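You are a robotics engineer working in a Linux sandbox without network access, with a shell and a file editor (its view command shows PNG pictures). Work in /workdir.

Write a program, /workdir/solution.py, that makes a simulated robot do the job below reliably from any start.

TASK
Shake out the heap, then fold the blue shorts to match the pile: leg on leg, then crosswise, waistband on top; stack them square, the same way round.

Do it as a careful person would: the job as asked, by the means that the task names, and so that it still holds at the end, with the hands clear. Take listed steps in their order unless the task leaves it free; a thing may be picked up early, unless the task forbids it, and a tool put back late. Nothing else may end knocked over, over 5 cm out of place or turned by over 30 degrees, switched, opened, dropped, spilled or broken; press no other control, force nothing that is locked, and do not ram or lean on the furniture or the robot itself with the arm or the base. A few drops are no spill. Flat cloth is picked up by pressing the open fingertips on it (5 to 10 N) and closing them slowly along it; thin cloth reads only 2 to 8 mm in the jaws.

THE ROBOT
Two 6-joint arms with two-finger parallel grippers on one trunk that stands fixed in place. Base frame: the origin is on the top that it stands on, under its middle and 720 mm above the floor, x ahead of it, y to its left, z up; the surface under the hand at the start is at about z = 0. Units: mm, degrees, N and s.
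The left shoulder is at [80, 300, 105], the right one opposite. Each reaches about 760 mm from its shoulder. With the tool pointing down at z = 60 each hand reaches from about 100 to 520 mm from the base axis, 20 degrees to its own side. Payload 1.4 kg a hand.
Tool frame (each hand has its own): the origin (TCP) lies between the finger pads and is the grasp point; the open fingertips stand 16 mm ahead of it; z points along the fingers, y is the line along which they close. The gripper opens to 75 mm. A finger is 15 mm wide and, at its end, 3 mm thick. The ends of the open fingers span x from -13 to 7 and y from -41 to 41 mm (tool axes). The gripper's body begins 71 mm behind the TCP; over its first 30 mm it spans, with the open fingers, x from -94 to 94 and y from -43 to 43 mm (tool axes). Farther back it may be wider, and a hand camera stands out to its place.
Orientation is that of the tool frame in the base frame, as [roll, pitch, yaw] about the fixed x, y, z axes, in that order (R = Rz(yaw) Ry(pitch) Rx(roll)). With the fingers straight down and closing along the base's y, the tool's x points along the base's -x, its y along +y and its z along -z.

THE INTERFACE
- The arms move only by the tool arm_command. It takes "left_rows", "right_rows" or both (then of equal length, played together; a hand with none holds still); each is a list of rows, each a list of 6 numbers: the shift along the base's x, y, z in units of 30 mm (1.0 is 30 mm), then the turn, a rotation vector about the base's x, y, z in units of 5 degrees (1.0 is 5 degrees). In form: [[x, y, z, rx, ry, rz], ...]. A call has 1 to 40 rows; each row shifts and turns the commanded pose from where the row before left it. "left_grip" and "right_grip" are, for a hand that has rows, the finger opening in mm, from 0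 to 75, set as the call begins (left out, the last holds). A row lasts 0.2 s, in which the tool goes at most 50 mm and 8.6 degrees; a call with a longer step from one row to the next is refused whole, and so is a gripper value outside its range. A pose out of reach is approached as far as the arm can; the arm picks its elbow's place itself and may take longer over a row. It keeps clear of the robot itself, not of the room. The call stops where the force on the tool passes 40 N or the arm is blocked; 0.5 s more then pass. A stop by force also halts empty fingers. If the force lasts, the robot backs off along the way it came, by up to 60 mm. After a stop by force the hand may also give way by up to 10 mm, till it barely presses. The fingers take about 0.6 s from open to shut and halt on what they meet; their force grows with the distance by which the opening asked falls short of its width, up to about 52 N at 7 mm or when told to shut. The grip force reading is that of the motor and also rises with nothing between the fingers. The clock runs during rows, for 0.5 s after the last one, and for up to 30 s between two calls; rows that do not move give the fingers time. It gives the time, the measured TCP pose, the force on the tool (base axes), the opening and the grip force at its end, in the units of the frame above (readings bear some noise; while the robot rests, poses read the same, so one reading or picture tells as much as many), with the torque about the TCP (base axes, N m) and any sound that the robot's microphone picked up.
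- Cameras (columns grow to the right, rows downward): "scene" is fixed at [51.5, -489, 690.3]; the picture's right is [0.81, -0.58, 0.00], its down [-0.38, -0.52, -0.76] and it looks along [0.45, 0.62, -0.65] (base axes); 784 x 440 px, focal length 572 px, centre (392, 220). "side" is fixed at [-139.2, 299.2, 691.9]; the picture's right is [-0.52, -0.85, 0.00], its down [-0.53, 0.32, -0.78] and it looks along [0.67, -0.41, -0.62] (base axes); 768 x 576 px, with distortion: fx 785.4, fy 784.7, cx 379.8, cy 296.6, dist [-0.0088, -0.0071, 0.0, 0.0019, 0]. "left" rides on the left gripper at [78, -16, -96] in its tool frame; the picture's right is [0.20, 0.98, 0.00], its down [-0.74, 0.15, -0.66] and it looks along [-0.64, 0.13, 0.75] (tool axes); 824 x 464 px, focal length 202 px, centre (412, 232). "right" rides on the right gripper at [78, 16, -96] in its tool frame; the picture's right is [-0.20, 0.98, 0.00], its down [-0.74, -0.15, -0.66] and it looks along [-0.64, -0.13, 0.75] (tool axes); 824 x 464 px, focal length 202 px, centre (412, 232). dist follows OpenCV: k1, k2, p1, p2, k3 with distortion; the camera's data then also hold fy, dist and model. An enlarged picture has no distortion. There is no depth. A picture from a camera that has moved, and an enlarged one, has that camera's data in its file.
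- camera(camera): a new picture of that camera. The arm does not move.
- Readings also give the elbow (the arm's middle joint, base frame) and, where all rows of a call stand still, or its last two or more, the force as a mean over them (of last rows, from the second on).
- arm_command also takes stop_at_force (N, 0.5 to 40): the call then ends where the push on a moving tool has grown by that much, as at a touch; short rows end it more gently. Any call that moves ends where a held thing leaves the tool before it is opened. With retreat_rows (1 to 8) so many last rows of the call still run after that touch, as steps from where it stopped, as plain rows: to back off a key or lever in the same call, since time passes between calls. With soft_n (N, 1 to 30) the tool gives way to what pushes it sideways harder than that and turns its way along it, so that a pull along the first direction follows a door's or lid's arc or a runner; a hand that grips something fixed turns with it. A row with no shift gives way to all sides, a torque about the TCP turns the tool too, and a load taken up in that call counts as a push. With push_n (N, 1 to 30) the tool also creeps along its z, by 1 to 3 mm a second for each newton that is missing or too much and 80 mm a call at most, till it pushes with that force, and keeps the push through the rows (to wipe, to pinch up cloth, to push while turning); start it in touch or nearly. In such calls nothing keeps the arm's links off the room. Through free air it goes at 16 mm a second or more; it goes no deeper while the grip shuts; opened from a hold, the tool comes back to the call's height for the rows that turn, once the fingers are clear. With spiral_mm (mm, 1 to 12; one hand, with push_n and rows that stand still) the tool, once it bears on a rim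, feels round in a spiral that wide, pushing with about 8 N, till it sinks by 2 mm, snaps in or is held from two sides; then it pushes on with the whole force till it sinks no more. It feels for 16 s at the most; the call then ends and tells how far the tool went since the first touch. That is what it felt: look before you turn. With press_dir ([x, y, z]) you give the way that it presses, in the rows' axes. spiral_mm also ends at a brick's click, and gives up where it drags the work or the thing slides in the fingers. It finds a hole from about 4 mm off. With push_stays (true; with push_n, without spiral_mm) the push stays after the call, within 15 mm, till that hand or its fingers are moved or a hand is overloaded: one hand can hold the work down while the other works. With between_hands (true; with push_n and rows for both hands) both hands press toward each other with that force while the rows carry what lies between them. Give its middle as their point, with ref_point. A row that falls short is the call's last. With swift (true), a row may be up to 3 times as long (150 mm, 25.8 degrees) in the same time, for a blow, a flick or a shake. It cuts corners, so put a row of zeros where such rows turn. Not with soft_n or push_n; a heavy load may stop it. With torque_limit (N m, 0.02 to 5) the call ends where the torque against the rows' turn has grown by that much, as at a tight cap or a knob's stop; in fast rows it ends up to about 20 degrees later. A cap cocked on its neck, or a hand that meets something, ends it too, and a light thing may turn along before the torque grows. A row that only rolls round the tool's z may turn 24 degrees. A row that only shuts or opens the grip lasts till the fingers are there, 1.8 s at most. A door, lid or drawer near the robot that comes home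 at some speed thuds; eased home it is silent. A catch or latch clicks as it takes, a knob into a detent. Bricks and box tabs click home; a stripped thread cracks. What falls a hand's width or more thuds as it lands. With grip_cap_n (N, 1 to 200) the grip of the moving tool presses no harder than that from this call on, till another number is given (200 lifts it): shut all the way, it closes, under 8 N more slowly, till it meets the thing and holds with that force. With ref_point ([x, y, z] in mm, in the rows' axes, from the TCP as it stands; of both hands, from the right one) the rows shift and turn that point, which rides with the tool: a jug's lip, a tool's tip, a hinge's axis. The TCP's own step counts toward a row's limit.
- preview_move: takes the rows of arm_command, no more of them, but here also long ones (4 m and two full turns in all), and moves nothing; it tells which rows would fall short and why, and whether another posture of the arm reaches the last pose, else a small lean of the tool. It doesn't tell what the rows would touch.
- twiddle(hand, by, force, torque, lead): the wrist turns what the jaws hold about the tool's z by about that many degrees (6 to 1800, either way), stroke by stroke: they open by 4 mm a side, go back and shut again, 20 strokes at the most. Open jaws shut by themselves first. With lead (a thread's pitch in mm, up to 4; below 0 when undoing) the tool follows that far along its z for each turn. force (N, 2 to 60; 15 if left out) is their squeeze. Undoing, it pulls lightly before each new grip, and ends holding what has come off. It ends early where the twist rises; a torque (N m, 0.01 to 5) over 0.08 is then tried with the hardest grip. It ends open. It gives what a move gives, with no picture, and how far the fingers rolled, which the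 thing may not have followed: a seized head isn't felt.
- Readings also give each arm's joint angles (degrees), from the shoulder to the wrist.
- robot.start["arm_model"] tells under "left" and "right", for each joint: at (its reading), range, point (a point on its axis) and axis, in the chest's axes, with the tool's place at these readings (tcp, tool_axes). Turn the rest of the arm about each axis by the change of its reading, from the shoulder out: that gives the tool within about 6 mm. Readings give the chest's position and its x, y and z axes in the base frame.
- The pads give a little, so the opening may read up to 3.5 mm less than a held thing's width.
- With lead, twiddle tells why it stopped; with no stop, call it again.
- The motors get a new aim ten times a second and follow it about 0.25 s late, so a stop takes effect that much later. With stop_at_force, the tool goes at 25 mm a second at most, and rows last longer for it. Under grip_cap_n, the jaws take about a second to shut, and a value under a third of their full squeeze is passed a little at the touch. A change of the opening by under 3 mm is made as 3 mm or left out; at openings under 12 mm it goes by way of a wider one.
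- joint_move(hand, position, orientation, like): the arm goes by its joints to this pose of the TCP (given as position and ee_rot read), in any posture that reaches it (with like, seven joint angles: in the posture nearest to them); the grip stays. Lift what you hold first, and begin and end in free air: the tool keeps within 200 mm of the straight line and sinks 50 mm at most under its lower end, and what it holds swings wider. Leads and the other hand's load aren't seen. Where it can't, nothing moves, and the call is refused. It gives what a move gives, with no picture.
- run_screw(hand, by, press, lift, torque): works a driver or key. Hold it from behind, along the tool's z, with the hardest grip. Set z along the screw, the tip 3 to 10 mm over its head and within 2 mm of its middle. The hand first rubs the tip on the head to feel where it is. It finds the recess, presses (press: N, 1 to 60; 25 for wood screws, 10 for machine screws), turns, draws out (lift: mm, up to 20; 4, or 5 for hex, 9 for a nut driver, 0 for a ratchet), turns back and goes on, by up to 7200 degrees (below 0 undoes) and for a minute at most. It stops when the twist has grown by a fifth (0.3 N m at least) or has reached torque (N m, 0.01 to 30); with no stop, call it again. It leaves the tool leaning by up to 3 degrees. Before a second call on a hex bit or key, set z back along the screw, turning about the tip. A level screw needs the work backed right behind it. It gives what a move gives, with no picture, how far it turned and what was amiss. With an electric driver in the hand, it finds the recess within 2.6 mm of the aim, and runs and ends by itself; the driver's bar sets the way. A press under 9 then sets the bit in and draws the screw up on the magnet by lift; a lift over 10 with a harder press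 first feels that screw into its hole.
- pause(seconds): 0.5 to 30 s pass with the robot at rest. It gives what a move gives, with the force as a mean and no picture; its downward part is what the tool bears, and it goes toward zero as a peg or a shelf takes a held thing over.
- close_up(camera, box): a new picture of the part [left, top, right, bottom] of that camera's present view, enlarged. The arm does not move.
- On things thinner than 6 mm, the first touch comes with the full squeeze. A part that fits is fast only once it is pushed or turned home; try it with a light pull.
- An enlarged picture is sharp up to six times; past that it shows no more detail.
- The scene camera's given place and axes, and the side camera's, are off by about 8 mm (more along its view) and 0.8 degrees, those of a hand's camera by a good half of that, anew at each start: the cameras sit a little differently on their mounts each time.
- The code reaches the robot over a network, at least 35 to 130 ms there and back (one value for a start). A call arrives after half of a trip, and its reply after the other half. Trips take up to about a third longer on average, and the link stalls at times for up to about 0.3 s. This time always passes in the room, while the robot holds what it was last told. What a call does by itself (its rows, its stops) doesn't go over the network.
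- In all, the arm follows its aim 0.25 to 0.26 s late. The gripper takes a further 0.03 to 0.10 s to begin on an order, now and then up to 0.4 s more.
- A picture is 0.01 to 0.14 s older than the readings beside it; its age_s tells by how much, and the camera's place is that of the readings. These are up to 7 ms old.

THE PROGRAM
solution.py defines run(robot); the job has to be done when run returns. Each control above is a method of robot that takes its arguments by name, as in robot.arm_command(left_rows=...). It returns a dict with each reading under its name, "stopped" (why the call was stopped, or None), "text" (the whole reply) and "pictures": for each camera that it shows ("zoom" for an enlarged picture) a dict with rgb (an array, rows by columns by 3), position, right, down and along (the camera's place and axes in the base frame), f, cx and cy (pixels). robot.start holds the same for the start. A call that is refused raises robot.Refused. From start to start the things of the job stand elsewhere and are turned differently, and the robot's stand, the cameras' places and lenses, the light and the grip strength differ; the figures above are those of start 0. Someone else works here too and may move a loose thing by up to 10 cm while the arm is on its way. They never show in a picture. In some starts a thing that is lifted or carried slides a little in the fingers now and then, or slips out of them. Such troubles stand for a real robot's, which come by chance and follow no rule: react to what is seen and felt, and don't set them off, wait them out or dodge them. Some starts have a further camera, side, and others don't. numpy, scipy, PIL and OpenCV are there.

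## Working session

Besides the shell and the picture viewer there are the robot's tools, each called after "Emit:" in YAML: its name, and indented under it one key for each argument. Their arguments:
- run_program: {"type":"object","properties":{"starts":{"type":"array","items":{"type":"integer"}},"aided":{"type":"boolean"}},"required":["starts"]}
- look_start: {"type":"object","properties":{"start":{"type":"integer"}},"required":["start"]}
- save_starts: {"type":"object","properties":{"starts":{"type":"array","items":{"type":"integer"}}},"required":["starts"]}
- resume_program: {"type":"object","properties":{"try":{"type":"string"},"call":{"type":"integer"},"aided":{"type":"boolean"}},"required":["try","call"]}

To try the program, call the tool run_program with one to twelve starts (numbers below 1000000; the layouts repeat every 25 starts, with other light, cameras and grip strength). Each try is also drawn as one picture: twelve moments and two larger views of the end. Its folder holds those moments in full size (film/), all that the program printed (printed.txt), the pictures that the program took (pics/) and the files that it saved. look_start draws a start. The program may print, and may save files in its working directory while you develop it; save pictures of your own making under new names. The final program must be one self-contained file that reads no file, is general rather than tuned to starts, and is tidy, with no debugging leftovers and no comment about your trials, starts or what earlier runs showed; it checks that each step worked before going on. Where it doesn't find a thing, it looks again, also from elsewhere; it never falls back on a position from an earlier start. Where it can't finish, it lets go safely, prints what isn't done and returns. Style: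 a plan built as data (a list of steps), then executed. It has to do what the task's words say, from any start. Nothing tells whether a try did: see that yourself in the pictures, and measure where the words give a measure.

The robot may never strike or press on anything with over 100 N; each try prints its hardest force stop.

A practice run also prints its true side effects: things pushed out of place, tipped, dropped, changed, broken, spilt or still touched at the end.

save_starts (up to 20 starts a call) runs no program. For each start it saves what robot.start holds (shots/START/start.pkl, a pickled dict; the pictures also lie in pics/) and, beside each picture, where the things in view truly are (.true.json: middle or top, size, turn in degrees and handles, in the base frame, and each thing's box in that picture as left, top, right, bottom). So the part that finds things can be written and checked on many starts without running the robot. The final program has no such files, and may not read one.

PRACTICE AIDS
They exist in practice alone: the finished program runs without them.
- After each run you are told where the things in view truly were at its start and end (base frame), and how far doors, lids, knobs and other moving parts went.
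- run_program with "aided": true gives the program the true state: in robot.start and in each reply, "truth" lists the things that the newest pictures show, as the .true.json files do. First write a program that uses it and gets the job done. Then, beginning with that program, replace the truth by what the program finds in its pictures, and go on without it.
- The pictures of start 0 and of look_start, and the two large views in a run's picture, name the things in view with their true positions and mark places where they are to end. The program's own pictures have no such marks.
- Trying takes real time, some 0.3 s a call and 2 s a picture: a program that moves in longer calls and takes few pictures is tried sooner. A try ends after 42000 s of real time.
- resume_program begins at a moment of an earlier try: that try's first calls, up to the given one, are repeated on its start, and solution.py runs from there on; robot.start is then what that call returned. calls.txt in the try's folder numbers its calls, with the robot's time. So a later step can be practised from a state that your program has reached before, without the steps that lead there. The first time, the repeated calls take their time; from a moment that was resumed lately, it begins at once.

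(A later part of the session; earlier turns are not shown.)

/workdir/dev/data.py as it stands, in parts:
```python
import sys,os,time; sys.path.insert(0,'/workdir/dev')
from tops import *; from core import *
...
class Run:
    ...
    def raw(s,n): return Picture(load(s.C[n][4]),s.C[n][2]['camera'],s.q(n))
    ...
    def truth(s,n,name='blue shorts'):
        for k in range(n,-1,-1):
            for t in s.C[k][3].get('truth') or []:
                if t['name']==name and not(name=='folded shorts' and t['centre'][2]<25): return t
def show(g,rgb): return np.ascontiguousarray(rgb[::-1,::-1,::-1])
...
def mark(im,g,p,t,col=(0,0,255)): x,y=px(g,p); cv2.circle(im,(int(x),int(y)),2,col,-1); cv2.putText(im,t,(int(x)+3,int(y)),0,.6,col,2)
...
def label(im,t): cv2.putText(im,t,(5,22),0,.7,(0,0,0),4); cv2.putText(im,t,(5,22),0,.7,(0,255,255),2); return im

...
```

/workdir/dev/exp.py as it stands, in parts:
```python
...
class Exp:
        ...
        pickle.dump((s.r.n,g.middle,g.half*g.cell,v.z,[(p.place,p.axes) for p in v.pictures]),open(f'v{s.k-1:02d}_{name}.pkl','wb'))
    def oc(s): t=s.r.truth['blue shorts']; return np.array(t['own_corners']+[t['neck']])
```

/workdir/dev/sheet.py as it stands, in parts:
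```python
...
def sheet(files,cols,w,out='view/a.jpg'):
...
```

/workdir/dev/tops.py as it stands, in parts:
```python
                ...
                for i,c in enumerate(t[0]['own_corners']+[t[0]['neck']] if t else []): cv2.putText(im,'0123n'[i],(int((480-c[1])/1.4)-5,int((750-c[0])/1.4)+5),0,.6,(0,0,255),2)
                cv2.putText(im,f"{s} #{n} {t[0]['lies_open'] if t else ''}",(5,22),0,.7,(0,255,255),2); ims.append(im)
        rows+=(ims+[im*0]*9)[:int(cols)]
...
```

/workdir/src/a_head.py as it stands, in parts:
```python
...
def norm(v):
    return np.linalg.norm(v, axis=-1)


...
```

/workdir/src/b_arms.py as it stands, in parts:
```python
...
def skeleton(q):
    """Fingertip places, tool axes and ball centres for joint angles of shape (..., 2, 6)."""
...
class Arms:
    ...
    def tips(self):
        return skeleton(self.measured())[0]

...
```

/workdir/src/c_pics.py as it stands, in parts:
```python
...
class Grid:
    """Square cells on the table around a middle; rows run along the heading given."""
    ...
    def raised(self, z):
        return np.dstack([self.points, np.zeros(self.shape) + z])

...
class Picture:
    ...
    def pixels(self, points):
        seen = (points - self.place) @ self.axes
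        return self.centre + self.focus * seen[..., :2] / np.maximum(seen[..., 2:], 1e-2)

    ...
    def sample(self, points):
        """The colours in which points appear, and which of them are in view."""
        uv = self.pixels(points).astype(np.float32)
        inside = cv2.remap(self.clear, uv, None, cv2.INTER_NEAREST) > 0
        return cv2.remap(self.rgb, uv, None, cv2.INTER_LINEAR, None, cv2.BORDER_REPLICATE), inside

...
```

```bash
cd /workdir && cat runs/011_start6/log.txt | cut -c1-230
```

```text
#1 t=3.6 real=8 cpu=0.03 15 {'left_grip': 75, 'right_grip': 75, 'swift': True} L[281. 476. 322.] F[1. 1. 2.] w75.1 R[ 280. -521.  346.] F[ 0. -1.  1.] w75.1 
#2 t=4.4 real=10 cpu=0.00 1  L[281. 476. 322.] F[0. 0. 2.] w75.1 R[ 280. -521.  347.] F[ 1. -0.  2.] w75.1 
#3 t=None real=11 cpu=0.00 camera left ([[440, 91, 1], [467, 218, 1], [367, 246, 5], [301, 111, 2], [401, 191, 1]], 0.18, 115.0)
#4 t=None real=13 cpu=0.40 camera right ([[440, 91, 1], [467, 218, 1], [367, 246, 5], [301, 111, 2], [401, 191, 1]], 0.18, 115.0)
#5 t=7.7 real=20 cpu=0.29 9 {'left_grip': 75, 'right_grip': 75, 'swift': True} L[414. 299. 405.] F[-1. -1. -2.] w75.1 R[ 250. -177.  482.] F[-0. -0. -1.] w75.1 
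#6 t=8.4 real=22 cpu=0.00 1  L[414. 299. 405.] F[-1. -0. -2.] w75.1 R[ 252. -179.  482.] F[ 0.  0. -1.] w75.1 
#7 t=None real=23 cpu=0.00 camera left ([[440, 91, 1], [467, 218, 1], [367, 246, 5], [301, 111, 2], [401, 191, 1]], 0.18, 115.0)
#8 t=None real=26 cpu=0.42 camera right ([[440, 91, 1], [467, 218, 1], [367, 246, 5], [301, 111, 2], [401, 191, 1]], 0.18, 115.0)
#9 t=11.3 real=31 cpu=0.34 6 {'left_grip': 75, 'right_grip': 75, 'swift': True} L[251. 178. 486.] F[-0.  0. -1.] w75.1 R[ 416. -295.  408.] F[-0. -0.  0.] w75.1 
#10 t=12.1 real=33 cpu=0.00 1  L[251. 179. 486.] F[ 0.  1. -0.] w75.1 R[ 415. -295.  408.] F[ 1. -0.  2.] w75.1 
#11 t=None real=34 cpu=0.00 camera left ([[440, 91, 1], [467, 218, 1], [367, 246, 5], [301, 111, 2], [401, 191, 1]], 0.18, 115.0)
#12 t=None real=36 cpu=0.27 camera right ([[440, 91, 1], [467, 218, 1], [367, 246, 5], [301, 111, 2], [401, 191, 1]], 0.18, 115.0)
#13 t=None real=38 cpu=0.30 camera scene ([[440, 91, 1], [467, 218, 1], [367, 246, 5], [301, 111, 2], [401, 191, 1]], 0.18, 115.0)
pile Frame(origin=array([ 326.9, -507.1]), angle=np.float64(6.7372430832988925)) 0.9615187931475326 {'name': 'folded shorts', 'centre': [441.0, -354.0, 34.0], 'size': [317.0, 278.0, 16.0], 'yaw': 97.0, 'tilt': 0, 'foot_top_z': [26
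#14 t=None real=41 cpu=0.61 close_up left [504, 68, 669, 231] ([[440, 91, 1], [467, 218, 1], [367, 246, 5], [301, 111, 2], [401, 191, 1]], 0.18, 115.0)
#15 t=None real=42 cpu=0.00 close_up right [149, 38, 309, 181] ([[440, 91, 1], [467, 218, 1], [367, 246, 5], [301, 111, 2], [401, 191, 1]], 0.18, 115.0)
pinch 1.3 [[30.0, -10.0, 80.0, 80.0, 0.0, 0.0], [58.0, 48.0, 60.0, 66.0, 12.0, 66.0]] {1: (array([307., 105.,   0.]), -10, -8)}
#16 t=16.5 real=49 cpu=0.29 10 {'right_grip': 50, 'swift': True} L[287. 431. 280.] F[-1. -1.  1.] w75.1 R[293. 109.  77.] F[0. 1. 0.] w49.9 
#17 t=17.3 real=52 cpu=0.00 1  L[286. 432. 279.] F[-1. -0.  1.] w75.1 R[305. 106.  76.] F[0. 0. 1.] w49.9 
#18 t=None real=53 cpu=0.00 camera right ([[440, 91, 1], [467, 218, 1], [367, 246, 5], [301, 111, 2], [401, 191, 1]], 0.18, 115.0)
shift 1 [  6. -14.] 0.006
#19 t=18.5 real=66 cpu=0.02 3  L[286. 432. 279.] F[ 1. -1.  0.] w75.1 R[314.  86.  29.] F[1. 2. 1.] w49.9 
#20 t=19.4 real=85 cpu=0.00 1  L[286. 432. 279.] F[ 0. -0.  1.] w75.1 R[311.  90.  34.] F[2. 2. 0.] w49.9 
#21 t=20.2 real=104 cpu=0.00 1  L[286. 432. 279.] F[-0. -1. -0.] w75.1 R[310.  92.  41.] F[1. 3. 1.] w49.9 
#22 t=21.8 real=153 cpu=0.01 5  L[286. 432. 278.] F[ 0. -0. -1.] w75.1 R[307.  89.  20.] F[1. 3. 7.] w49.9 
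pressed {1: array([-3.2, -2.3,  4. ])}
#23 t=23.9 real=229 cpu=0.00 1 {'right_grip': 0, 'grip_cap_n': 50} L[286. 432. 278.] F[ 1. -1.  0.] w75.1 R[309.  91.  20.] F[-1.  0.  5.] w3.5 
#24 t=None real=233 cpu=0.00 camera right ([[440, 90, 1], [456, 227, 1], [354, 240, 9], [300, 100, 1], [397, 190, 2]], 0.17, 105.0)
#25 t=25.5 real=281 cpu=0.02 4  L[286. 432. 278.] F[-1. -1. -0.] w75.1 R[308.  92.  60.] F[-2. -3. -3.] w3.5 
#26 t=28.7 real=362 cpu=0.08 13 {'swift': True} L[286. 432. 278.] F[-0. -1. -1.] w75.1 R[403. -27. 576.] F[0. 1. 1.] w3.2 
#27 t=30.9 real=413 cpu=0.01 8 {'swift': True} L[286. 432. 278.] F[-0. -0.  1.] w75.1 R[405. -27. 575.] F[-1. -0. -3.] w3.2 
#28 t=33.9 real=462 cpu=0.02 12 {'swift': True} L[282. 477. 322.] F[-0.  1.  1.] w75.1 R[405. -28. 577.] F[ 0. -0. -3.] w3.2 
#29 t=39.0 real=578 cpu=0.14 22 {'swift': True} L[282. 476. 323.] F[0. 1. 1.] w75.1 R[ 200. -152.   41.] F[1. 2. 1.] w3.2 
#30 t=39.8 real=596 cpu=0.00 1 {'left_grip': 75} L[282. 476. 323.] F[1. 1. 1.] w75.1 R[ 200. -152.   41.] F[ 0.  2. -0.] w3.2 
#31 t=40.6 real=612 cpu=0.00 1  L[282. 476. 323.] F[-0.  1.  1.] w75.1 R[ 200. -152.   41.] F[0. 2. 1.] w3.2 
#32 t=None real=614 cpu=0.00 camera left ([[299, 193, 9], [487, 53, 2], [211, 199, 25], [193, -149, 21], [195, 44, 2]], 0.36, 70.0)
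#33 t=None real=624 cpu=0.38 close_up left [531, 66, 793, 309] ([[299, 193, 9], [487, 53, 2], [211, 199, 25], [193, -149, 21], [195, 44, 2]], 0.36, 70.0)
pinch 0.1 [[-40.0, 2.0, 129.0, 51.0, -1.0, 18.0], [45.0, -2.0, 126.0, 56.0, 0.0, 5.0]] {0: (array([225., 184.,   0.]), -59, -58)}
#34 t=45.5 real=713 cpu=0.10 19 {'left_grip': 55, 'swift': True} L[224. 182.  77.] F[ 0. -0.  0.] w54.5 R[ 201. -152.   40.] F[ 1.  1. -0.] w3.2 
#35 t=46.3 real=731 cpu=0.00 1  L[225. 185.  70.] F[ 1. -1.  0.] w54.5 R[ 201. -152.   40.] F[2. 1. 0.] w3.2 
#36 t=None real=733 cpu=0.00 camera left ([[298, 193, 9], [487, 53, 2], [211, 199, 25], [193, -150, 20], [195, 43, 2]], 0.36, 70.0)
shift 0 [12.  2.] 0.019
#37 t=47.5 real=758 cpu=0.01 3  L[225. 186.  40.] F[1. 0. 1.] w54.5 R[ 201. -152.   40.] F[1. 1. 1.] w3.2 
#38 t=49.1 real=795 cpu=0.01 5  L[224. 186.  19.] F[-1. -0. 12.] w54.5 R[ 201. -152.   40.] F[2. 1. 0.] w3.2 
pressed {0: array([-1.7,  2.9,  2.8])}
#39 t=51.3 real=847 cpu=0.00 1 {'left_grip': 0, 'grip_cap_n': 50} L[233. 192.  19.] F[ 0.  0. 14.] w4.1 R[ 205. -149.   40.] F[-0.  3. -0.] w3.2 
#40 t=None real=850 cpu=0.00 camera left ([[293, 190, 6], [487, 53, 2], [225, 206, 17], [198, -145, 20], [206, 51, 6]], 0.35, 69.0)
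#41 t=52.8 real=884 cpu=0.02 4  L[228. 186.  58.] F[-1.  0. -1.] w4.1 R[ 204. -149.   40.] F[1. 2. 0.] w3.2 
#42 t=56.3 real=960 cpu=0.09 13 {'swift': True} L[383. 214. 559.] F[-0. -2. -2.] w4.1 R[ 384. -142.  549.] F[-0.  1. -3.] w2.9 
#43 t=59.3 real=1015 cpu=0.01 12 {'swift': True} L[378. 222. 566.] F[-1. -3.  0.] w4.1 R[ 384. -141.  554.] F[ 0.  3. -3.] w2.9 
span 350.4367681096649
#44 t=68.1 real=1196 cpu=0.23 40 {'swift': True} L[201. 212.  33.] F[ 0. -1.  1.] w3.8 R[ 163. -133.   32.] F[-0.  2.  2.] w2.9 
#45 t=69.6 real=1228 cpu=0.00 1 {'left_grip': 45, 'right_grip': 45} L[201. 213.  33.] F[-1. -0.  1.] w44.4 R[ 159. -138.   30.] F[0. 1. 0.] w45.5 
#46 t=71.0 real=1250 cpu=0.02 4  L[194. 217.  93.] F[ 1. -0. -1.] w44.4 R[ 157. -141.   93.] F[ 0. -0. -2.] w45.5 
#47 t=74.5 real=1257 cpu=0.02 14 {'left_grip': 75, 'right_grip': 75, 'swift': True} L[252. 176. 486.] F[ 0. -0. -1.] w74.5 R[ 415. -294.  406.] F[-1.  2. -2.] w75.1 
#48 t=75.2 real=1259 cpu=0.00 1  L[252. 176. 486.] F[-0. -0. -2.] w74.5 R[ 415. -294.  407.] F[-1.  1. -1.] w75.1 
#49 t=None real=1260 cpu=0.00 camera left ([[512, -144, 12], [501, 312, 14], [181, 219, 21], [151, -123, 2], [181, 67, 2]], 0.64, 48.0)
#50 t=None real=1262 cpu=0.25 camera right ([[512, -144, 12], [501, 312, 14], [181, 219, 21], [151, -123, 2], [181, 67, 2]], 0.64, 48.0)
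#51 t=None real=1264 cpu=0.45 close_up left [496, 0, 824, 271] ([[512, -144, 12], [501, 312, 14], [181, 219, 21], [151, -123, 2], [181, 67, 2]], 0.64, 48.0)
#52 t=None real=1265 cpu=0.00 close_up right [29, 7, 365, 288] ([[512, -144, 12], [501, 312, 14], [181, 219, 21], [151, -123, 2], [181, 67, 2]], 0.64, 48.0)
I [283.  38.] [283.9  36.2]
pinch 3.1 [[-58.0, 12.0, 116.0, 47.0, -6.0, -51.0], [43.0, 57.0, 44.0, 66.0, 12.0, 44.0]] {0: (array([206.,  37.,   0.]), -6, -6), 1: (array([445.,  49.,   0.]), -6, -2)}
#53 t=79.2 real=1272 cpu=0.22 11 {'left_grip': 50, 'right_grip': 75, 'swift': True} L[202.  38.  79.] F[0. 0. 0.] w50.5 R[431.  49.  71.] F[-3. -1. -0.] w75.1 
#54 t=80.1 real=1274 cpu=0.00 1  L[201.  38.  72.] F[ 1. -1.  1.] w50.5 R[440.  49.  74.] F[-1. -2.  1.] w75.1 
#55 t=None real=1275 cpu=0.00 camera left ([[512, -144, 12], [501, 312, 14], [181, 219, 21], [151, -123, 2], [181, 67, 2]], 0.64, 48.0)
shift 0 [2. 0.] 0.016
#56 t=None real=1276 cpu=0.00 camera right ([[512, -144, 12], [501, 312, 14], [181, 219, 21], [151, -123, 2], [181, 67, 2]], 0.64, 48.0)
shift 1 [  2. -14.] 0.048
#57 t=81.1 real=1278 cpu=0.03 4  L[201.  39.  66.] F[ 0. -0.  1.] w50.5 R[442.  49.  75.] F[ 1. -0. -0.] w75.1  right hand out of reach, approached as far as the arm can: row 1 (row 1: the arm would meet the other arm; short by 6.
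#58 t=82.3 real=1280 cpu=0.00 3  L[205.  40.  40.] F[-0. -0.  1.] w50.5 R[451.  40.  57.] F[-0.  1.  0.] w75.1 
#59 t=83.2 real=1285 cpu=0.00 1  L[205.  38.  39.] F[-1.  1.  1.] w50.5 R[442.  35.  38.] F[-2. -0.  0.] w75.1 
#60 t=84.8 real=1310 cpu=0.02 5  L[204.  40.  22.] F[ 0.  2. 13.] w50.5 R[439.  33.  19.] F[-1. -0.  7.] w75.1 
pressed {0: array([-1.1,  2.4,  5.8]), 1: array([-4.6, -2.9,  3.4])}
#61 t=87.7 real=1380 cpu=0.00 1 {'left_grip': 0, 'right_grip': 0, 'grip_cap_n': 50} L[204.  37.  22.] F[-0.  0. 14.] w8.4 R[439.  34.  19.] F[-1.  1. 10.] w3.2 
#62 t=None real=1383 cpu=0.00 camera left ([[514, -123, 13], [513, 282, 14], [169, 198, 18], [151, -107, 1], [180, 44, 1]], 0.61, 52.0)
#63 t=None real=1386 cpu=0.00 camera right ([[514, -123, 13], [513, 282, 14], [169, 198, 18], [151, -107, 1], [180, 44, 1]], 0.61, 52.0)
#64 t=89.2 real=1418 cpu=0.02 4  L[203.  40.  34.] F[ 0.  0. -1.] w8.4 R[438.  36.  22.] F[2. 1. 0.] w3.2  left hand out of reach, approached as far as the arm can: row 3 (row 3: the arm would meet the other arm; short by 11.0 mm 
#65 t=90.0 real=1436 cpu=0.00 1  L[204.  40.  48.] F[-0.  0. -2.] w8.4 R[439.  37.  42.] F[2. 2. 1.] w3.2 
#66 t=94.3 real=1527 cpu=0.13 18 {'swift': True} L[386. 232. 393.] F[ -3. -21.  -1.] w6.4 R[379. -64. 385.] F[ 4. 21.  0.] w3.2 
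#67 t=96.5 real=1570 cpu=0.01 8 {'swift': True} L[387. 228. 393.] F[ -2. -22.  -1.] w6.4 R[380. -69. 384.] F[ 2. 20. -4.] w3.2 
span 283.3325152323595
#68 t=None real=1573 cpu=0.00 camera scene ([[343, -112, 194], [363, -108, 142], [426, 241, 239], [395, 249, 224], [406, 236, 379]], 0.14, 407.0)
#69 t=None real=1575 cpu=0.00 camera left ([[344, -102, 191], [357, -102, 141], [438, 240, 241], [412, 239, 223], [406, 236, 379]], 0.13, 407.0)
#70 t=None real=1578 cpu=0.00 camera right ([[349, -103, 193], [365, -103, 139], [446, 238, 243], [425, 233, 224], [406, 236, 379]], 0.12, 407.0)
#71 t=103.6 real=1724 cpu=0.22 30 {'swift': True} L[244. 228.  32.] F[ 3. -2.  6.] w6.1 R[228. -34.  25.] F[2. 4. 1.] w3.2 
#72 t=104.6 real=1756 cpu=0.00 1 {'left_grip': 45, 'right_grip': 45} L[224. 240.  25.] F[ 1. -0.  1.] w45.2 R[219. -43.  21.] F[2. 2. 0.] w44.7 
#73 t=106.0 real=1804 cpu=0.02 4  L[217. 246.  86.] F[ 1.  1. -0.] w45.2 R[212. -51.  82.] F[-1. -1. -2.] w44.7 
#74 t=109.6 real=1819 cpu=0.03 15 {'left_grip': 75, 'right_grip': 75, 'swift': True} L[256. 179. 474.] F[-0. -1. -1.] w75.1 R[ 413. -295.  395.] F[-1.  1. -0.] w74.5 
#75 t=110.4 real=1822 cpu=0.00 1  L[256. 179. 475.] F[-1.  0. -2.] w75.1 R[ 412. -294.  396.] F[-1.  2. -1.] w74.5 
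#76 t=None real=1823 cpu=0.00 camera left ([[392, -106, 14], [463, -111, 14], [396, 262, 25], [366, 269, 29], [243, 258, 11]], 0.38, 61.0)
#77 t=None real=1825 cpu=0.33 camera right ([[392, -106, 14], [463, -111, 14], [396, 262, 25], [366, 269, 29], [243, 258, 11]], 0.38, 61.0)
#78 t=None real=1828 cpu=0.57 close_up left [513, 0, 824, 260] ([[392, -106, 14], [463, -111, 14], [396, 262, 25], [366, 269, 29], [243, 258, 11]], 0.38, 61.0)
#79 t=None real=1829 cpu=0.00 close_up right [87, 42, 345, 238] ([[392, -106, 14], [463, -111, 14], [396, 262, 25], [366, 269, 29], [243, 258, 11]], 0.38, 61.0)
halved Frame(origin=array([228.4, 381.3]), angle=np.float64(-93.17842719976782)) 0.7266932805528532
pinch 2.1 [[-26.0, 40.0, 74.0, 59.0, 13.0, 63.0], [68.0, 39.0, 76.0, 52.0, -4.0, -19.0]] {0: (array([460., 100.,   0.]), -93, -90), 1: (array([231., 113.,   0.]), 87, 87)}
#80 t=115.6 real=1842 cpu=0.20 17 {'left_grip': 50, 'right_grip': 50, 'swift': True} L[463. 113.  74.] F[0. 0. 0.] w49.9 R[224. 104.  67.] F[0. 0. 1.] w49.6 
#81 t=116.4 real=1844 cpu=0.00 1  L[462. 106.  71.] F[0. 1. 0.] w49.9 R[231. 107.  68.] F[-0. -0. -0.] w49.6 
#82 t=None real=1846 cpu=0.00 camera left ([[392, -106, 14], [463, -111, 14], [396, 262, 25], [366, 269, 29], [243, 258, 11]], 0.38, 61.0)
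shift 0 [ 8. -4.] 0.034
#83 t=None real=1847 cpu=0.01 camera right ([[392, -106, 14], [463, -111, 14], [396, 262, 25], [366, 269, 29], [243, 258, 11]], 0.38, 61.0)
shift 1 [8. 8.] 0.013
#84 t=117.7 real=1859 cpu=0.02 3  L[459.  99.  31.] F[-2.  2. -0.] w49.9 R[242. 116.  43.] F[-0.  0.  1.] w49.6 
#85 t=118.5 real=1876 cpu=0.00 1  L[471.  98.  41.] F[-3.  1.  0.] w49.9 R[241. 119.  43.] F[ 1. -0.  2.] w49.6 
#86 t=119.4 real=1892 cpu=0.00 1  L[472. 101.  41.] F[-2.  1. -1.] w49.9 R[240. 118.  38.] F[-0. -1.  1.] w49.6 
#87 t=121.0 real=1925 cpu=0.03 5  L[470. 102.  20.] F[-0.  1. 11.] w49.9 R[241. 119.  24.] F[-2. -3. 12.] w49.6 
pressed {0: array([2. , 2.3, 4.4]), 1: array([1.9, 3.7, 8.2])}
#88 t=122.8 real=1974 cpu=0.00 1 {'left_grip': 0, 'right_grip': 0, 'grip_cap_n': 50} L[458. 103.  20.] F[-2.  0. 12.] w3.5 R[249. 123.  24.] F[ 1.  0. 11.] w8.7 
#89 t=None real=1980 cpu=0.00 camera left ([[395, -104, 14], [466, -106, 15], [398, 260, 25], [368, 269, 28], [246, 259, 12]], 0.36, 60.0)
#90 t=None real=1983 cpu=0.00 camera right ([[395, -104, 14], [466, -106, 15], [398, 260, 25], [368, 269, 28], [246, 259, 12]], 0.36, 60.0)
#91 t=124.5 real=2022 cpu=0.03 4  L[457. 106.  40.] F[-2. -0. -1.] w3.5 R[245. 114.  47.] F[2. 2. 0.] w7.8 
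#92 t=126.4 real=2060 cpu=0.32 29 {'swift': True} L[452. 104. 127.] F[-2.  0. -3.] w3.5 R[240. 106. 107.] F[ 2. -0. -2.] w7.8  right hand out of reach, approached as far as the arm can: row 4 (row 4: the arm would meet the other a
#93 t=127.2 real=2077 cpu=0.00 25 {'swift': True} L[448. 104. 156.] F[-2.  1. -3.] w3.5 R[240. 106. 110.] F[ 2.  0. -3.] w7.8  right hand out of reach, approached as far as the arm can: row 1 (row 1: the arm would meet the other a
#94 t=132.6 real=2173 cpu=0.00 24 {'swift': True} L[ 274. -259.  332.] F[ 2. -9. -2.] w3.2 R[ 295. -460.  269.] F[-2. 10. -1.] w6.7  the left forearm leant on something, up to 18 N
#95 t=None real=2176 cpu=0.00 camera scene ([[301, -304, 103], [304, -251, 116], [206, -323, 103], [294, -335, 57], [249, -439, 77]], 0.11, 329.0)
#96 t=None real=2178 cpu=0.00 camera left ([[302, -303, 103], [306, -251, 116], [208, -322, 102], [295, -333, 57], [249, -438, 77]], 0.11, 329.0)
#97 t=None real=2181 cpu=0.00 camera right ([[301, -304, 103], [305, -251, 116], [209, -322, 102], [295, -332, 57], [245, -435, 78]], 0.11, 329.0)
#98 t=138.3 real=2307 cpu=0.15 23  L[ 507. -245.   83.] F[-3. -1.  1.] w3.2 R[ 527. -447.   68.] F[-10.   6.  18.] w6.7 
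#99 t=139.2 real=2333 cpu=0.00 1  L[ 519. -242.   81.] F[-4. -2.  0.] w3.2 R[ 529. -449.   64.] F[-10.   8.  24.] w6.7 
#100 t=None real=2335 cpu=0.00 camera left ([[341, -281, 58], [363, -223, 63], [318, -335, 87], [312, -361, 56], [354, -475, 56]], 0.26, 92.0)
#101 t=None real=2339 cpu=0.00 camera right ([[341, -281, 58], [363, -223, 63], [318, -335, 87], [312, -361, 56], [354, -475, 56]], 0.26, 92.0)
#102 t=141.4 real=2382 cpu=0.00 1 {'left_grip': 45, 'right_grip': 45} L[ 549. -215.   78.] F[-2.  1.  1.] w44.7 R[ 528. -444.   70.] F[-0.  0.  1.] w44.4  right hand out of reach, approached as far as the arm can: row 1 (row 1: th
#103 t=143.4 real=2417 cpu=0.04 6  L[ 548. -218.   96.] F[ 3. -3. -1.] w44.9 R[ 561. -462.   70.] F[ 0. -0.  3.] w44.7 
#104 t=148.4 real=2484 cpu=0.06 22 {'right_grip': 75, 'swift': True} L[ 548. -218.   98.] F[ 3. -3.  1.] w44.9 R[ 279. -517.  292.] F[ 1. -1.  1.] w74.8 
#105 t=149.2 real=2494 cpu=0.00 1  L[ 548. -218.   98.] F[ 4. -3.  1.] w44.9 R[ 279. -518.  292.] F[ 1. -1.  0.] w74.8 
#106 t=None real=2496 cpu=0.00 camera right ([[342, -284, 54], [368, -221, 64], [322, -339, 87], [319, -365, 54], [355, -483, 55]], 0.27, 96.0)
#107 t=None real=2504 cpu=0.61 close_up right [0, 0, 458, 366] ([[342, -284, 54], [368, -221, 64], [322, -339, 87], [319, -365, 54], [355, -483, 55]], 0.27, 96.0)
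#108 t=None real=2507 cpu=0.06 camera scene ([[342, -284, 54], [368, -221, 64], [322, -339, 87], [319, -365, 54], [355, -483, 55]], 0.27, 96.0)
```

```bash
cd /workdir && cat > /tmp/t.py <<'E'
import sys; sys.path.insert(0,'/workdir/dev')
from data import *
ims=[]
for s in [10,23,4,6,5,20,3,11]:
    R=Run('010',s); z=[n for n in R.zooms if R.C[n][2]['camera']=='left' and n>19]
    n=z[2]; p=R.raw(n); g=Grid((400,100),(340,360),2.); im=show(g,p.sample(g.raised(5))[0]); t=R.truth(n)
    for i,c in enumerate(t['own_corners']+[t['neck']]): mark(im,g,np.array(c),'0123M'[i])
    ims.append(label(im,f'{s} #{n}'))
sheet(ims,4,361)
ims=[]
for s in [10,23,4,6]:
    R=Run('010',s); z=[n for n in R.zooms if R.C[n][2]['camera']=='left' and n>19]
    for n in z[:2]:
        p=R.raw(n); im=p.rgb[...,::-1].copy(); t=R.truth(n)
        for i,c in enumerate(t['own_corners']+[t['neck']]):
            u=p.pixels(np.array(c,float)).astype(int); cv2.putText(im,'0123M'[i],(int(u[0]),int(u[1])),0,1,(0,0,255),2)
        ims.append(label(im,f'{s} #{n}')); print(s,t['own_corners'],t['neck'])
sheet(ims,4,420,'view/b.jpg')
E
rm -f view/a.jpg view/b.jpg; python3 /tmp/t.py
```

```text
10 [[350.0, 38.0, 154.0], [489.0, 97.0, 2.0], [436.0, 115.0, 280.0], [418.0, 30.0, 586.0]] [406.0, 95.0, 411.0]
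10 [[343.0, 41.0, 156.0], [488.0, 97.0, 2.0], [431.0, 117.0, 281.0], [416.0, 31.0, 586.0]] [403.0, 97.0, 412.0]
23 [[446.0, 10.0, 148.0], [522.0, -4.0, 253.0], [395.0, 103.0, 516.0], [388.0, 24.0, 552.0]] [417.0, 107.0, 559.0]
23 [[446.0, 16.0, 154.0], [522.0, 9.0, 260.0], [391.0, 105.0, 523.0], [384.0, 24.0, 558.0]] [412.0, 108.0, 566.0]
4 [[358.0, 44.0, 137.0], [542.0, 64.0, 2.0], [471.0, 139.0, 267.0], [421.0, 37.0, 552.0]] [433.0, 104.0, 416.0]
4 [[355.0, 51.0, 136.0], [542.0, 64.0, 2.0], [479.0, 137.0, 265.0], [421.0, 37.0, 550.0]] [438.0, 105.0, 414.0]
6 [[352.0, 66.0, 161.0], [508.0, 77.0, 2.0], [462.0, 113.0, 279.0], [407.0, 45.0, 572.0]] [424.0, 101.0, 432.0]
6 [[353.0, 70.0, 162.0], [510.0, 77.0, 2.0], [465.0, 113.0, 281.0], [406.0, 45.0, 573.0]] [426.0, 101.0, 433.0]
```

View /workdir/view/a.jpg

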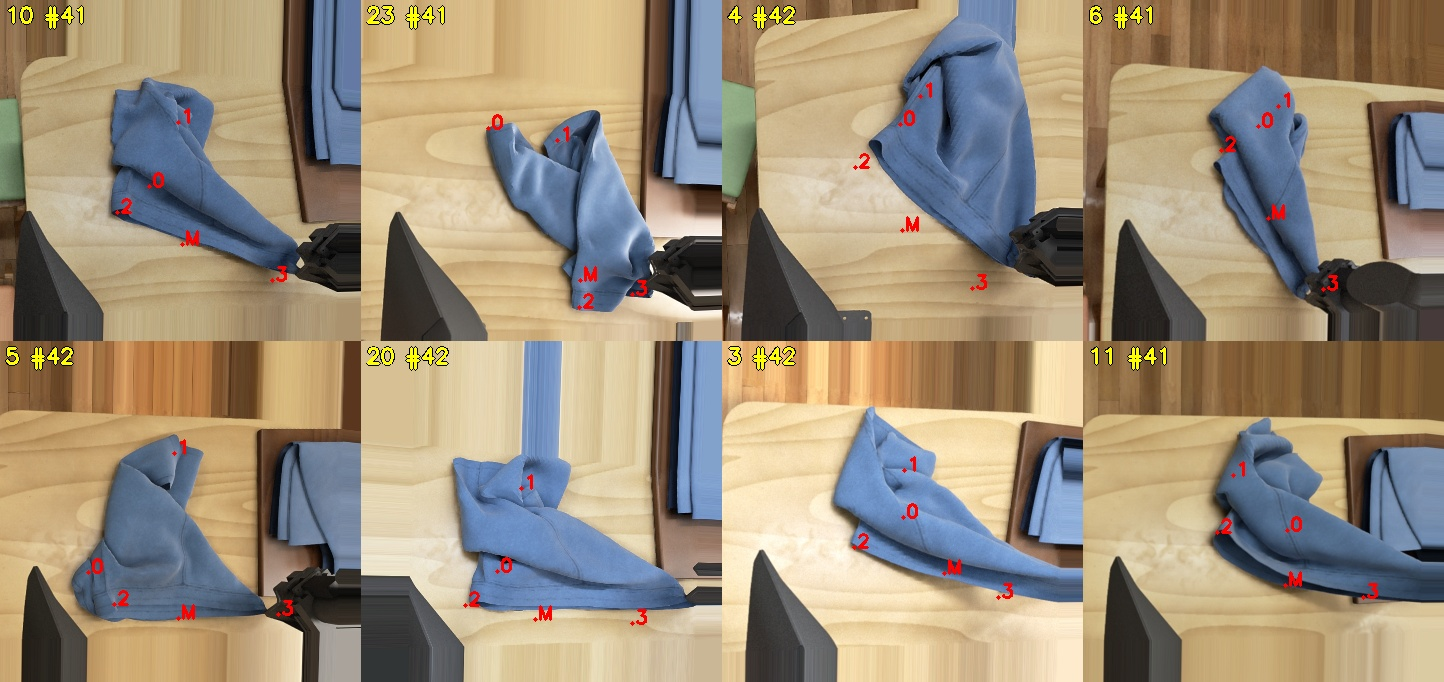

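View /workdir/view/b.jpg

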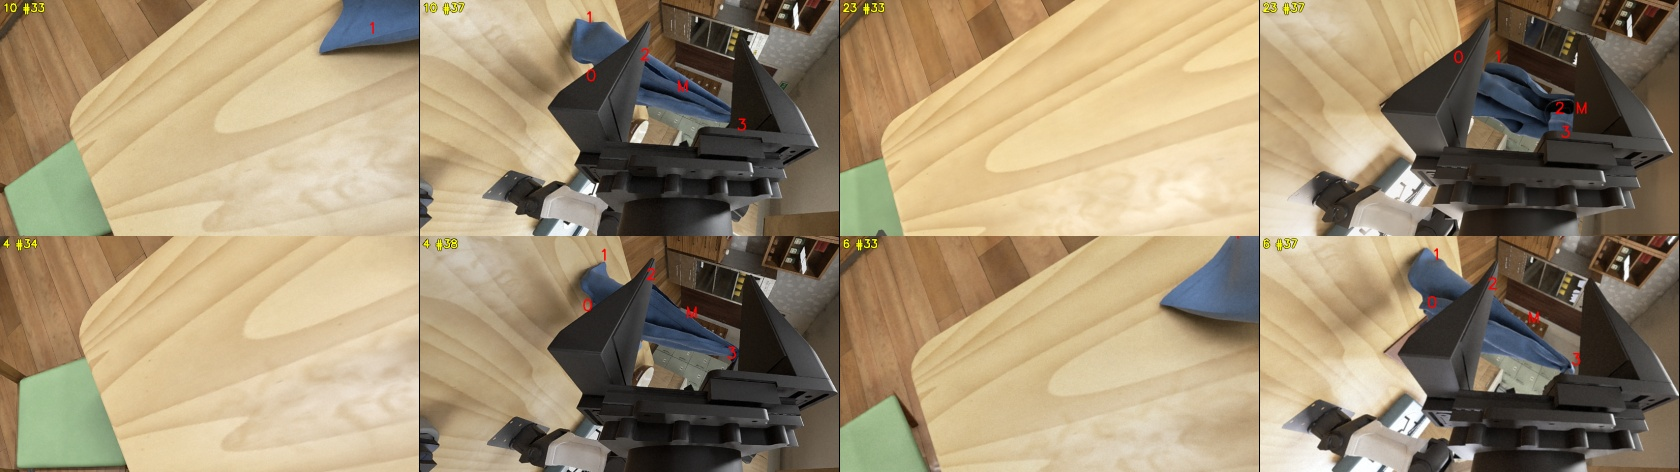

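```bash
cd /workdir && grep -h -o "[a-z]* hand out of reach.*" runs/011_*/log.txt runs/010_*/log.txt | cut -c1-260 | head -12; cat > /tmp/t.py <<'E'
import sys; sys.path.insert(0,'/workdir/dev')
from data import *
N='base sh u1 u2 elbow f1 f2 f3 wrist knuckle motor gripmotor b1 b2 f1 f2 t1 t2 stalk cam rail'.split()
for d in sorted(glob.glob('runs/01[01]_*')):
    run,s=d[5:8],d.split('start')[1]; R=Run(run,s)
    for n,c in R.C.items():
        if c[1]!='arm_command': continue
        q=R.q(n); tips,axes,b=skeleton(q); ap=norm(b[0][:,None]-b[1][None])-BALL_RADII[:,None]-BALL_RADII; i,j=np.unravel_index(ap.argmin(),ap.shape)
        t=c[3]['text']; m='MEET' if 'meet the other' in t else 'meet2' if 'meet' in t else ''
        if m or 'leant' in t or ap.min()<36: print(run,s,n,m,'LEANT' if 'leant' in t else '',round(ap.min()),N[i],N[j],q.round().astype(int).tolist(),round(norm(tips[0]-tips[1])))
E
python3 /tmp/t.py | cut -c1-150 | awk '{k=$1" "$2" "$4" "$6" "$7; if(c[k]++<2) print}'
```

```text
left hand out of reach, approached as far as the arm can: row 3 (row 3: the arm would meet the robot's body; short by 8.0 mm and 2.0 degrees)
left hand out of reach, approached as far as the arm can: row 1 (row 1: the arm would meet the robot's body; short by 7.0 mm and 2.0 degrees)
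left hand out of reach, approached as far as the arm can: row 1 (row 1: the arm would meet the robot's body; short by 16.0 mm and 3.0 degrees)
left hand out of reach, approached as far as the arm can: row 1 (row 1: the arm would meet the robot's body; short by 24.0 mm and 4.0 degrees)
left hand out of reach, approached as far as the arm can: row 1 (row 1: the arm would meet the robot's body; short by 8.0 mm and 2.0 degrees)
left hand out of reach, approached as far as the arm can: row 1 (row 1: the arm would meet the robot's body; short by 10.0 mm and 3.0 degrees)
left hand out of reach, approached as far as the arm can: row 1 (row 1: the arm would meet the robot's body; short by 11.0 mm and 3.0 degrees)
left hand out of reach, approached as far as the arm can: row 1 (row 1: the arm would meet the robot's body; short by 8.0 mm and 2.0 degrees)
right hand out of reach, approached as far as the arm can: row 1 (row 1: the arm can't take that pose from this posture; short by 0.0 mm and 3.0 degrees)
right hand out of reach, approached as far as the arm can: row 1 (row 1: the arm would meet the other arm; short by 6.0 mm and 3.0 degrees)
left hand out of reach, approached as far as the arm can: row 3 (row 3: the arm would meet the other arm; short by 11.0 mm and 2.0 degrees) right hand out of reach, approached as far as the arm can: row 3 (row 3: the arm would meet the other arm; short by 18.0
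right hand out of reach, approached as far as the arm can: row 4 (row 4: the arm would meet the other arm; short by 19.0 mm and 1.0 degrees)
010 10 119   35 b1 b2 [[-54, -4, 129, 64, 17, 116], [76, 3, 122, 54, 1, -117]] 147
010 10 123   24 b1 b2 [[-54, -5, 133, 54, 16, 116], [75, 5, 125, 48, -3, -115]] 121
010 10 126   24 b1 b2 [[-54, -7, 125, 66, 17, 117], [75, 2, 118, 58, -2, -115]] 124
010 10 133  LEANT 25 b1 b2 [[-57, -19, 142, 55, 4, 117], [71, 3, 123, 42, -19, -110]] 123
010 11 114   34 b2 b1 [[-37, 1, 124, 64, 14, -57], [58, 16, 102, 65, -3, 48]] 142
010 11 117   33 b2 b1 [[-35, 6, 126, 58, 15, -57], [60, 15, 109, 52, 8, 53]] 139
010 11 118   36 b2 b1 [[-34, 6, 125, 58, 16, -56], [61, 12, 110, 51, 9, 54]] 133
010 11 119   35 b2 b1 [[-34, 6, 125, 58, 16, -56], [60, 12, 110, 50, 9, 54]] 132
010 11 121   22 b2 b1 [[-34, 9, 126, 50, 19, -55], [61, 13, 113, 44, 6, 55]] 95
010 11 124   16 b2 b1 [[-35, 4, 121, 61, 17, -58], [60, 12, 105, 53, 5, 55]] 97
010 11 131   7 b2 b1 [[-30, -11, 137, 54, 8, -41], [64, 25, 95, 57, -8, 76]] 101
010 11 132   33 motor motor [[-30, -11, 138, 55, 3, -41], [64, 26, 95, 64, -8, 76]] 152
010 12 33   35 b2 b1 [[-15, 6, 112, 61, 2, -22], [53, 33, 76, 56, 9, 31]] 160
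010 12 38   29 f2 b1 [[-7, 4, 117, 58, 14, -17], [56, 40, 73, 50, 10, 34]] 135
010 12 40   31 b2 b1 [[-7, 3, 117, 57, 15, -18], [56, 35, 75, 50, 12, 33]] 131
010 20 121   24 t2 t2 [[-39, 3, 128, 54, 2, -26], [78, 19, 110, 45, 6, -105]] 102
010 20 124   25 t2 t2 [[-39, 0, 122, 62, 3, -28], [78, 16, 103, 57, 6, -105]] 104
010 20 131   24 cam b2 [[-34, 2, 128, 61, 3, -16], [77, 26, 91, 59, -10, -93]] 105
010 20 133   34 knuckle motor [[-32, -18, 127, 71, -1, -16], [76, 26, 81, 80, -13, -93]] 170
010 23 44   32 b2 b1 [[-53, 13, 113, 62, 24, -67], [55, -18, 138, 37, -5, 15]] 118
010 23 47   35 b2 f1 [[-54, 21, 112, 58, 23, -56], [56, -17, 138, 37, -4, 15]] 122
010 23 48   26 b2 f1 [[-54, 22, 111, 56, 25, -56], [56, -17, 138, 37, -4, 15]] 107
010 23 50   31 b2 b1 [[-53, 15, 113, 60, 24, -65], [56, -19, 139, 35, -4, 15]] 110
010 23 71   31 cam motor [[5, 0, 144, 60, 30, -52], [78, 26, 98, 55, 9, -116]] 119
010 23 78   34 cam motor [[4, -4, 140, 65, 30, -52], [78, 24, 95, 61, 5, -115]] 118
010 23 85  LEANT 149 cam motor [[21, -16, 140, 58, 2, -40], [78, 15, 113, 58, 14, -115]] 333
010 23 122   24 cam b2 [[-38, 6, 123, 50, 6, -46], [74, 9, 121, 47, 0, -116]] 115
010 23 125   25 cam b2 [[-39, 2, 118, 58, 3, -48], [75, 4, 116, 55, 3, -116]] 122
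010 25 62   34 wrist motor [[-32, -3, 134, 64, 5, -18], [64, 20, 100, 51, 4, 20]] 199
010 25 105   34 cam b2 [[-38, -7, 133, 62, 22, -70], [62, 15, 100, 74, -27, -113]] 122
010 25 111   34 cam b2 [[-48, -3, 134, 52, 6, -61], [74, 9, 117, 55, -4, -116]] 130
010 25 112   13 t2 t2 [[-49, -3, 134, 47, 8, -61], [74, 9, 118, 50, -5, -116]] 90
010 25 115   18 cam b2 [[-48, -7, 128, 60, 8, -62], [74, 8, 110, 60, -6, -116]] 98
010 25 122   31 cam b2 [[-39, -7, 134, 52, 5, -41], [72, 15, 107, 56, -17, -105]] 110
010 3 122   25 cam b2 [[-46, 4, 124, 50, 2, -39], [74, 11, 118, 48, -2, -103]] 104
010 3 125   22 cam b2 [[-46, 1, 118, 59, 2, -40], [74, 8, 111, 59, -3, -102]] 109
010 3 132   14 b2 b2 [[-41, -5, 131, 52, 6, -23], [72, 16, 106, 54, -15, -89]] 110
010 3 133   36 b2 b2 [[-41, -5, 132, 53, 3, -22], [72, 16, 107, 61, -17, -88]] 159
010 33 110   36 b1 b2 [[-77, -4, 136, 38, -20, 116], [51, 3, 124, 66, -30, -115]] 144
010 33 111   35 b1 b2 [[-77, -4, 136, 38, -20, 115], [51, 3, 124, 66, -30, -115]] 143
010 33 113   26 b1 b2 [[-78, -1, 139, 30, -18, 114], [51, 5, 126, 58, -33, -116]] 115
010 33 116   33 b1 b2 [[-77, -5, 132, 44, -19, 115], [51, 2, 120, 71, -30, -114]] 139
010 33 123   26 motor motor [[-78, -12, 140, 48, -14, 116], [68, -1, 127, 50, -17, -84]] 152
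010 33 124   30 motor motor [[-78, -12, 140, 49, -13, 116], [68, -1, 127, 51, -18, -83]] 158
010 33 125   32 motor motor [[-75, -19, 130, 64, -8, 116], [70, -8, 119, 63, -15, -80]] 164
010 4 116   34 t1 t2 [[-76, 6, 116, 54, -8, 116], [42, -1, 121, 67, -32, -103]] 96
010 4 119   31 motor rail [[-76, 5, 125, 46, -10, 117], [45, -1, 128, 54, -33, -89]] 103
010 4 120   35 t1 t2 [[-76, 3, 125, 46, -11, 117], [45, -2, 129, 52, -34, -88]] 99
010 4 123   29 t1 t2 [[-76, 5, 129, 41, -12, 114], [46, -2, 132, 42, -35, -87]] 85
010 4 126   35 motor rail [[-76, 2, 122, 51, -11, 115], [45, -4, 125, 57, -35, -87]] 102
010 4 133  LEANT 25 motor rail [[-80, -14, 143, 42, -14, 116], [68, 5, 120, 49, -16, -55]] 118
010 4 134   34 motor rail [[-80, -14, 144, 45, -14, 115], [68, 5, 121, 51, -16, -54]] 152
010 5 118   32 b2 cam [[-44, 8, 118, 61, 5, -26], [73, 15, 107, 61, -12, -107]] 117
010 5 119   28 b2 cam [[-44, 11, 119, 58, 6, -25], [73, 17, 109, 58, -13, -106]] 114
010 5 120   -1 t2 t2 [[-44, 11, 120, 56, 10, -26], [73, 17, 109, 50, -14, -107]] 68
010 5 123   2 t2 t2 [[-44, 7, 114, 64, 9, -27], [73, 14, 102, 60, -13, -108]] 70
010 5 130   9 t2 t2 [[-38, 1, 128, 55, 8, -11], [74, 20, 100, 52, -14, -94]] 84
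010 5 131   35 b2 b2 [[-38, 2, 128, 58, 3, -10], [74, 20, 102, 62, -16, -94]] 155
010 6 120   34 b1 b2 [[-78, 1, 131, 40, -8, 116], [48, 3, 130, 65, -35, -114]] 136
010 9 33   35 b2 b1 [[2, 12, 106, 68, 10, 26], [66, 55, 38, 79, 25, 72]] 149
010 9 35   35 b2 b1 [[3, 12, 106, 68, 10, 26], [66, 58, 37, 79, 23, 73]] 152
010 9 36   35 b2 b1 [[3, 12, 106, 68, 11, 26], [65, 58, 37, 79, 20, 74]] 151
010 9 41   36 b2 b1 [[3, 12, 106, 67, 10, 26], [65, 60, 30, 84, 21, 74]] 153
010 9 114   25 cam b2 [[-43, 12, 115, 51, 3, -33], [69, 9, 119, 48, -2, -101]] 107
010 9 117   22 cam b2 [[-43, 9, 110, 58, 3, -33], [69, 7, 112, 57, -1, -101]] 104
010 9 124   8 b2 b2 [[-41, -3, 130, 52, 6, -20], [72, 16, 107, 52, -15, -88]] 105
010 9 125   29 b2 b2 [[-41, -3, 131, 54, 4, -20], [72, 16, 108, 58, -17, -88]] 149
011 11 94   35 f1 motor [[-16, 32, 82, 64, 15, 80], [69, 39, 74, 32, -8, -14]] 213
011 11 97   27 f1 motor [[-19, 33, 84, 61, 9, 77], [69, 48, 59, 47, -8, -16]] 213
011 11 98   25 f1 motor [[-19, 33, 85, 63, 9, 76], [69, 49, 59, 46, -6, -18]] 189
011 11 101   34 f1 motor [[-16, 32, 79, 70, 15, 76], [68, 36, 78, 29, -6, -13]] 186
011 20 54   33 b2 rail [[-74, -44, 149, 57, -41, -65], [68, 59, 31, 83, 11, -113]] 149
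011 20 58 meet2  47 b2 rail [[-67, -45, 153, 48, -38, -54], [64, 63, 27, 84, 10, -116]] 162
011 20 59 meet2  49 b2 rail [[-67, -45, 153, 48, -37, -54], [64, 64, 26, 85, 8, -116]] 161
011 20 61 meet2  51 f2 rail [[-67, -45, 153, 48, -37, -54], [63, 63, 30, 84, 5, -116]] 161
011 20 62 meet2  49 f2 rail [[-67, -45, 153, 48, -37, -54], [63, 63, 32, 84, 5, -115]] 160
011 20 70   25 t2 rail [[-80, -36, 138, 62, -58, -76], [64, 62, 31, 84, 7, -115]] 162
011 33 70   35 b1 cam [[-59, 11, 102, 63, -7, -59], [38, 50, 53, 85, -24, 71]] 121
011 4 73   36 b1 cam [[-72, -6, 126, 33, -15, -26], [37, 44, 70, 85, -29, 54]] 93
011 4 76   33 b1 cam [[-72, -1, 126, 32, -12, -23], [38, 49, 68, 85, -29, 50]] 92
011 5 69  LEANT 38 rail wrist [[-49, -22, 90, 87, 2, -42], [61, 56, 34, 68, 16, 41]] 259
011 6 57 MEET  39 motor f1 [[-62, 3, 114, 51, -12, -44], [44, 55, 34, 74, 14, 41]] 243
011 6 64 MEET  36 motor f1 [[-59, 9, 115, 51, -8, -54], [41, 62, 33, 77, 10, 46]] 236
011 6 84   34 f1 motor [[-25, 40, 70, 64, 18, 66], [65, 28, 90, 36, -8, -20]] 217
011 6 85   35 f1 motor [[-25, 40, 68, 64, 16, 66], [65, 28, 90, 36, -8, -20]] 231
011 6 87   33 f1 motor [[-25, 42, 70, 61, 14, 65], [66, 33, 86, 40, -8, -18]] 231
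011 6 88   28 f1 motor [[-26, 42, 70, 64, 15, 65], [65, 33, 85, 39, -6, -18]] 209
011 6 91   35 f1 motor [[-25, 42, 66, 69, 16, 64], [65, 26, 93, 34, -7, -16]] 210
011 6 92 MEET  34 elbow motor [[-28, 36, 56, 80, 10, 63], [69, 18, 91, 39, 3, -22]] 210
011 6 93 MEET  37 f1 motor [[-29, 32, 55, 81, 8, 63], [69, 18, 90, 40, 3, -22]] 210
011 6 94  LEANT 62 cam f3 [[-64, 35, 38, 50, 4, -109], [-24, -20, 96, 76, 4, -111]] 205
011 9 81   25 rail b2 [[-70, -11, 138, 43, -12, -56], [56, 22, 100, 61, -15, -118]] 138
011 9 84   33 b2 b2 [[-71, -14, 131, 55, -14, -56], [56, 22, 94, 72, -15, -116]] 150
011 9 85  LEANT 234 rail b2 [[-1, -2, 51, 86, 2, 75], [45, 13, 41, 80, -3, -104]] 349
```

```bash
cd /workdir && cat > /tmp/t.py <<'E'
import sys; sys.path.insert(0,'/workdir/dev')
from data import *
ims=[]
for s in [25,33,9,10,4,6,5,20,3,11]:
    R=Run('010',s); z=[n for n in R.zooms if R.C[n][2]['camera']=='left' and n>19]
    for n in z[-3:]:
        p=R.raw(n); g=Grid((400,100),(340,360),2.); im=show(g,p.sample(g.raised(5))[0]); t=R.truth(n)
        ims.append(label(im,f'{s} #{n} {t["lies_open"]}'))
sheet(ims,6,290)
print(t)
print(R.truth(7,'folded shorts'))
E
rm -f view/a.jpg view/b.jpg; python3 /tmp/t.py; grep -h "close_up" runs/011_start11/log.txt | cut -c1-200
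```

```text
{'name': 'blue shorts', 'centre': [326.0, 123.0, 13.0], 'corners': [[153.0, 200.0, 20.0], [118.0, 49.0, 30.0], [553.0, -22.0, 13.0], [523.0, 245.0, 18.0]], 'top_z': 50.0, 'own_corners': [[517.0, -19.0, 2.0], [401.0, 175.0, 2.0], [118.0, 49.0, 30.0], [136.0, 34.0, 9.0]], 'lies_open': 0.44, 'neck': [155.0, 197.0, 10.0]}
{'name': 'folded shorts', 'centre': [388.0, -271.0, 34.0], 'size': [317.0, 278.0, 16.0], 'yaw': 94.0, 'tilt': 0, 'foot_top_z': [26.0, 42.0]}
#14 t=None real=39 cpu=0.59 close_up left [480, 85, 617, 234] ([[508, 167, 1], [471, 292, 1], [369, 267, 5], [377, 117, 2], [425, 236, 1]], 0.18, 115.0)
#15 t=None real=40 cpu=0.00 close_up right [191, 43, 342, 171] ([[508, 167, 1], [471, 292, 1], [369, 267, 5], [377, 117, 2], [425, 236, 1]], 0.18, 115.0)
#33 t=None real=641 cpu=0.40 close_up left [512, 55, 773, 291] ([[333, 194, 1], [493, 156, 1], [256, 252, 34], [197, -84, 19], [210, 106, 7]], 0.33, 66.0)
#51 t=None real=1325 cpu=0.46 close_up left [466, 0, 824, 270] ([[616, -156, 13], [649, 319, -29], [196, 287, 10], [167, -59, 10], [181, 132, 2]], 0.83, 40.0)
#52 t=None real=1326 cpu=0.00 close_up right [91, 28, 414, 259] ([[616, -156, 13], [649, 319, -29], [196, 287, 10], [167, -59, 10], [181, 132, 2]], 0.83, 40.0)
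#65 t=None real=1566 cpu=0.39 close_up right [0, 0, 358, 236] ([[497, -92, 19], [491, 318, 19], [137, 149, 118], [155, 121, 76], [151, 127, 254]], 0.52, 266.0)
#88 t=None real=2175 cpu=0.74 close_up left [517, 0, 798, 307] ([[298, 56, 1], [384, 32, 1], [356, 373, 23], [387, 401, 20], [205, 375, 17]], 0.38, 53.0)
#89 t=None real=2176 cpu=0.00 close_up right [86, 17, 328, 214] ([[298, 56, 1], [384, 32, 1], [356, 373, 23], [387, 401, 20], [205, 375, 17]], 0.38, 53.0)
#115 t=None real=2606 cpu=0.43 close_up right [84, 23, 431, 343] ([[316, -101, 23], [279, -174, 33], [327, -268, 69], [295, -241, 76], [326, -421, 72]], 0.31, 88.0)
```

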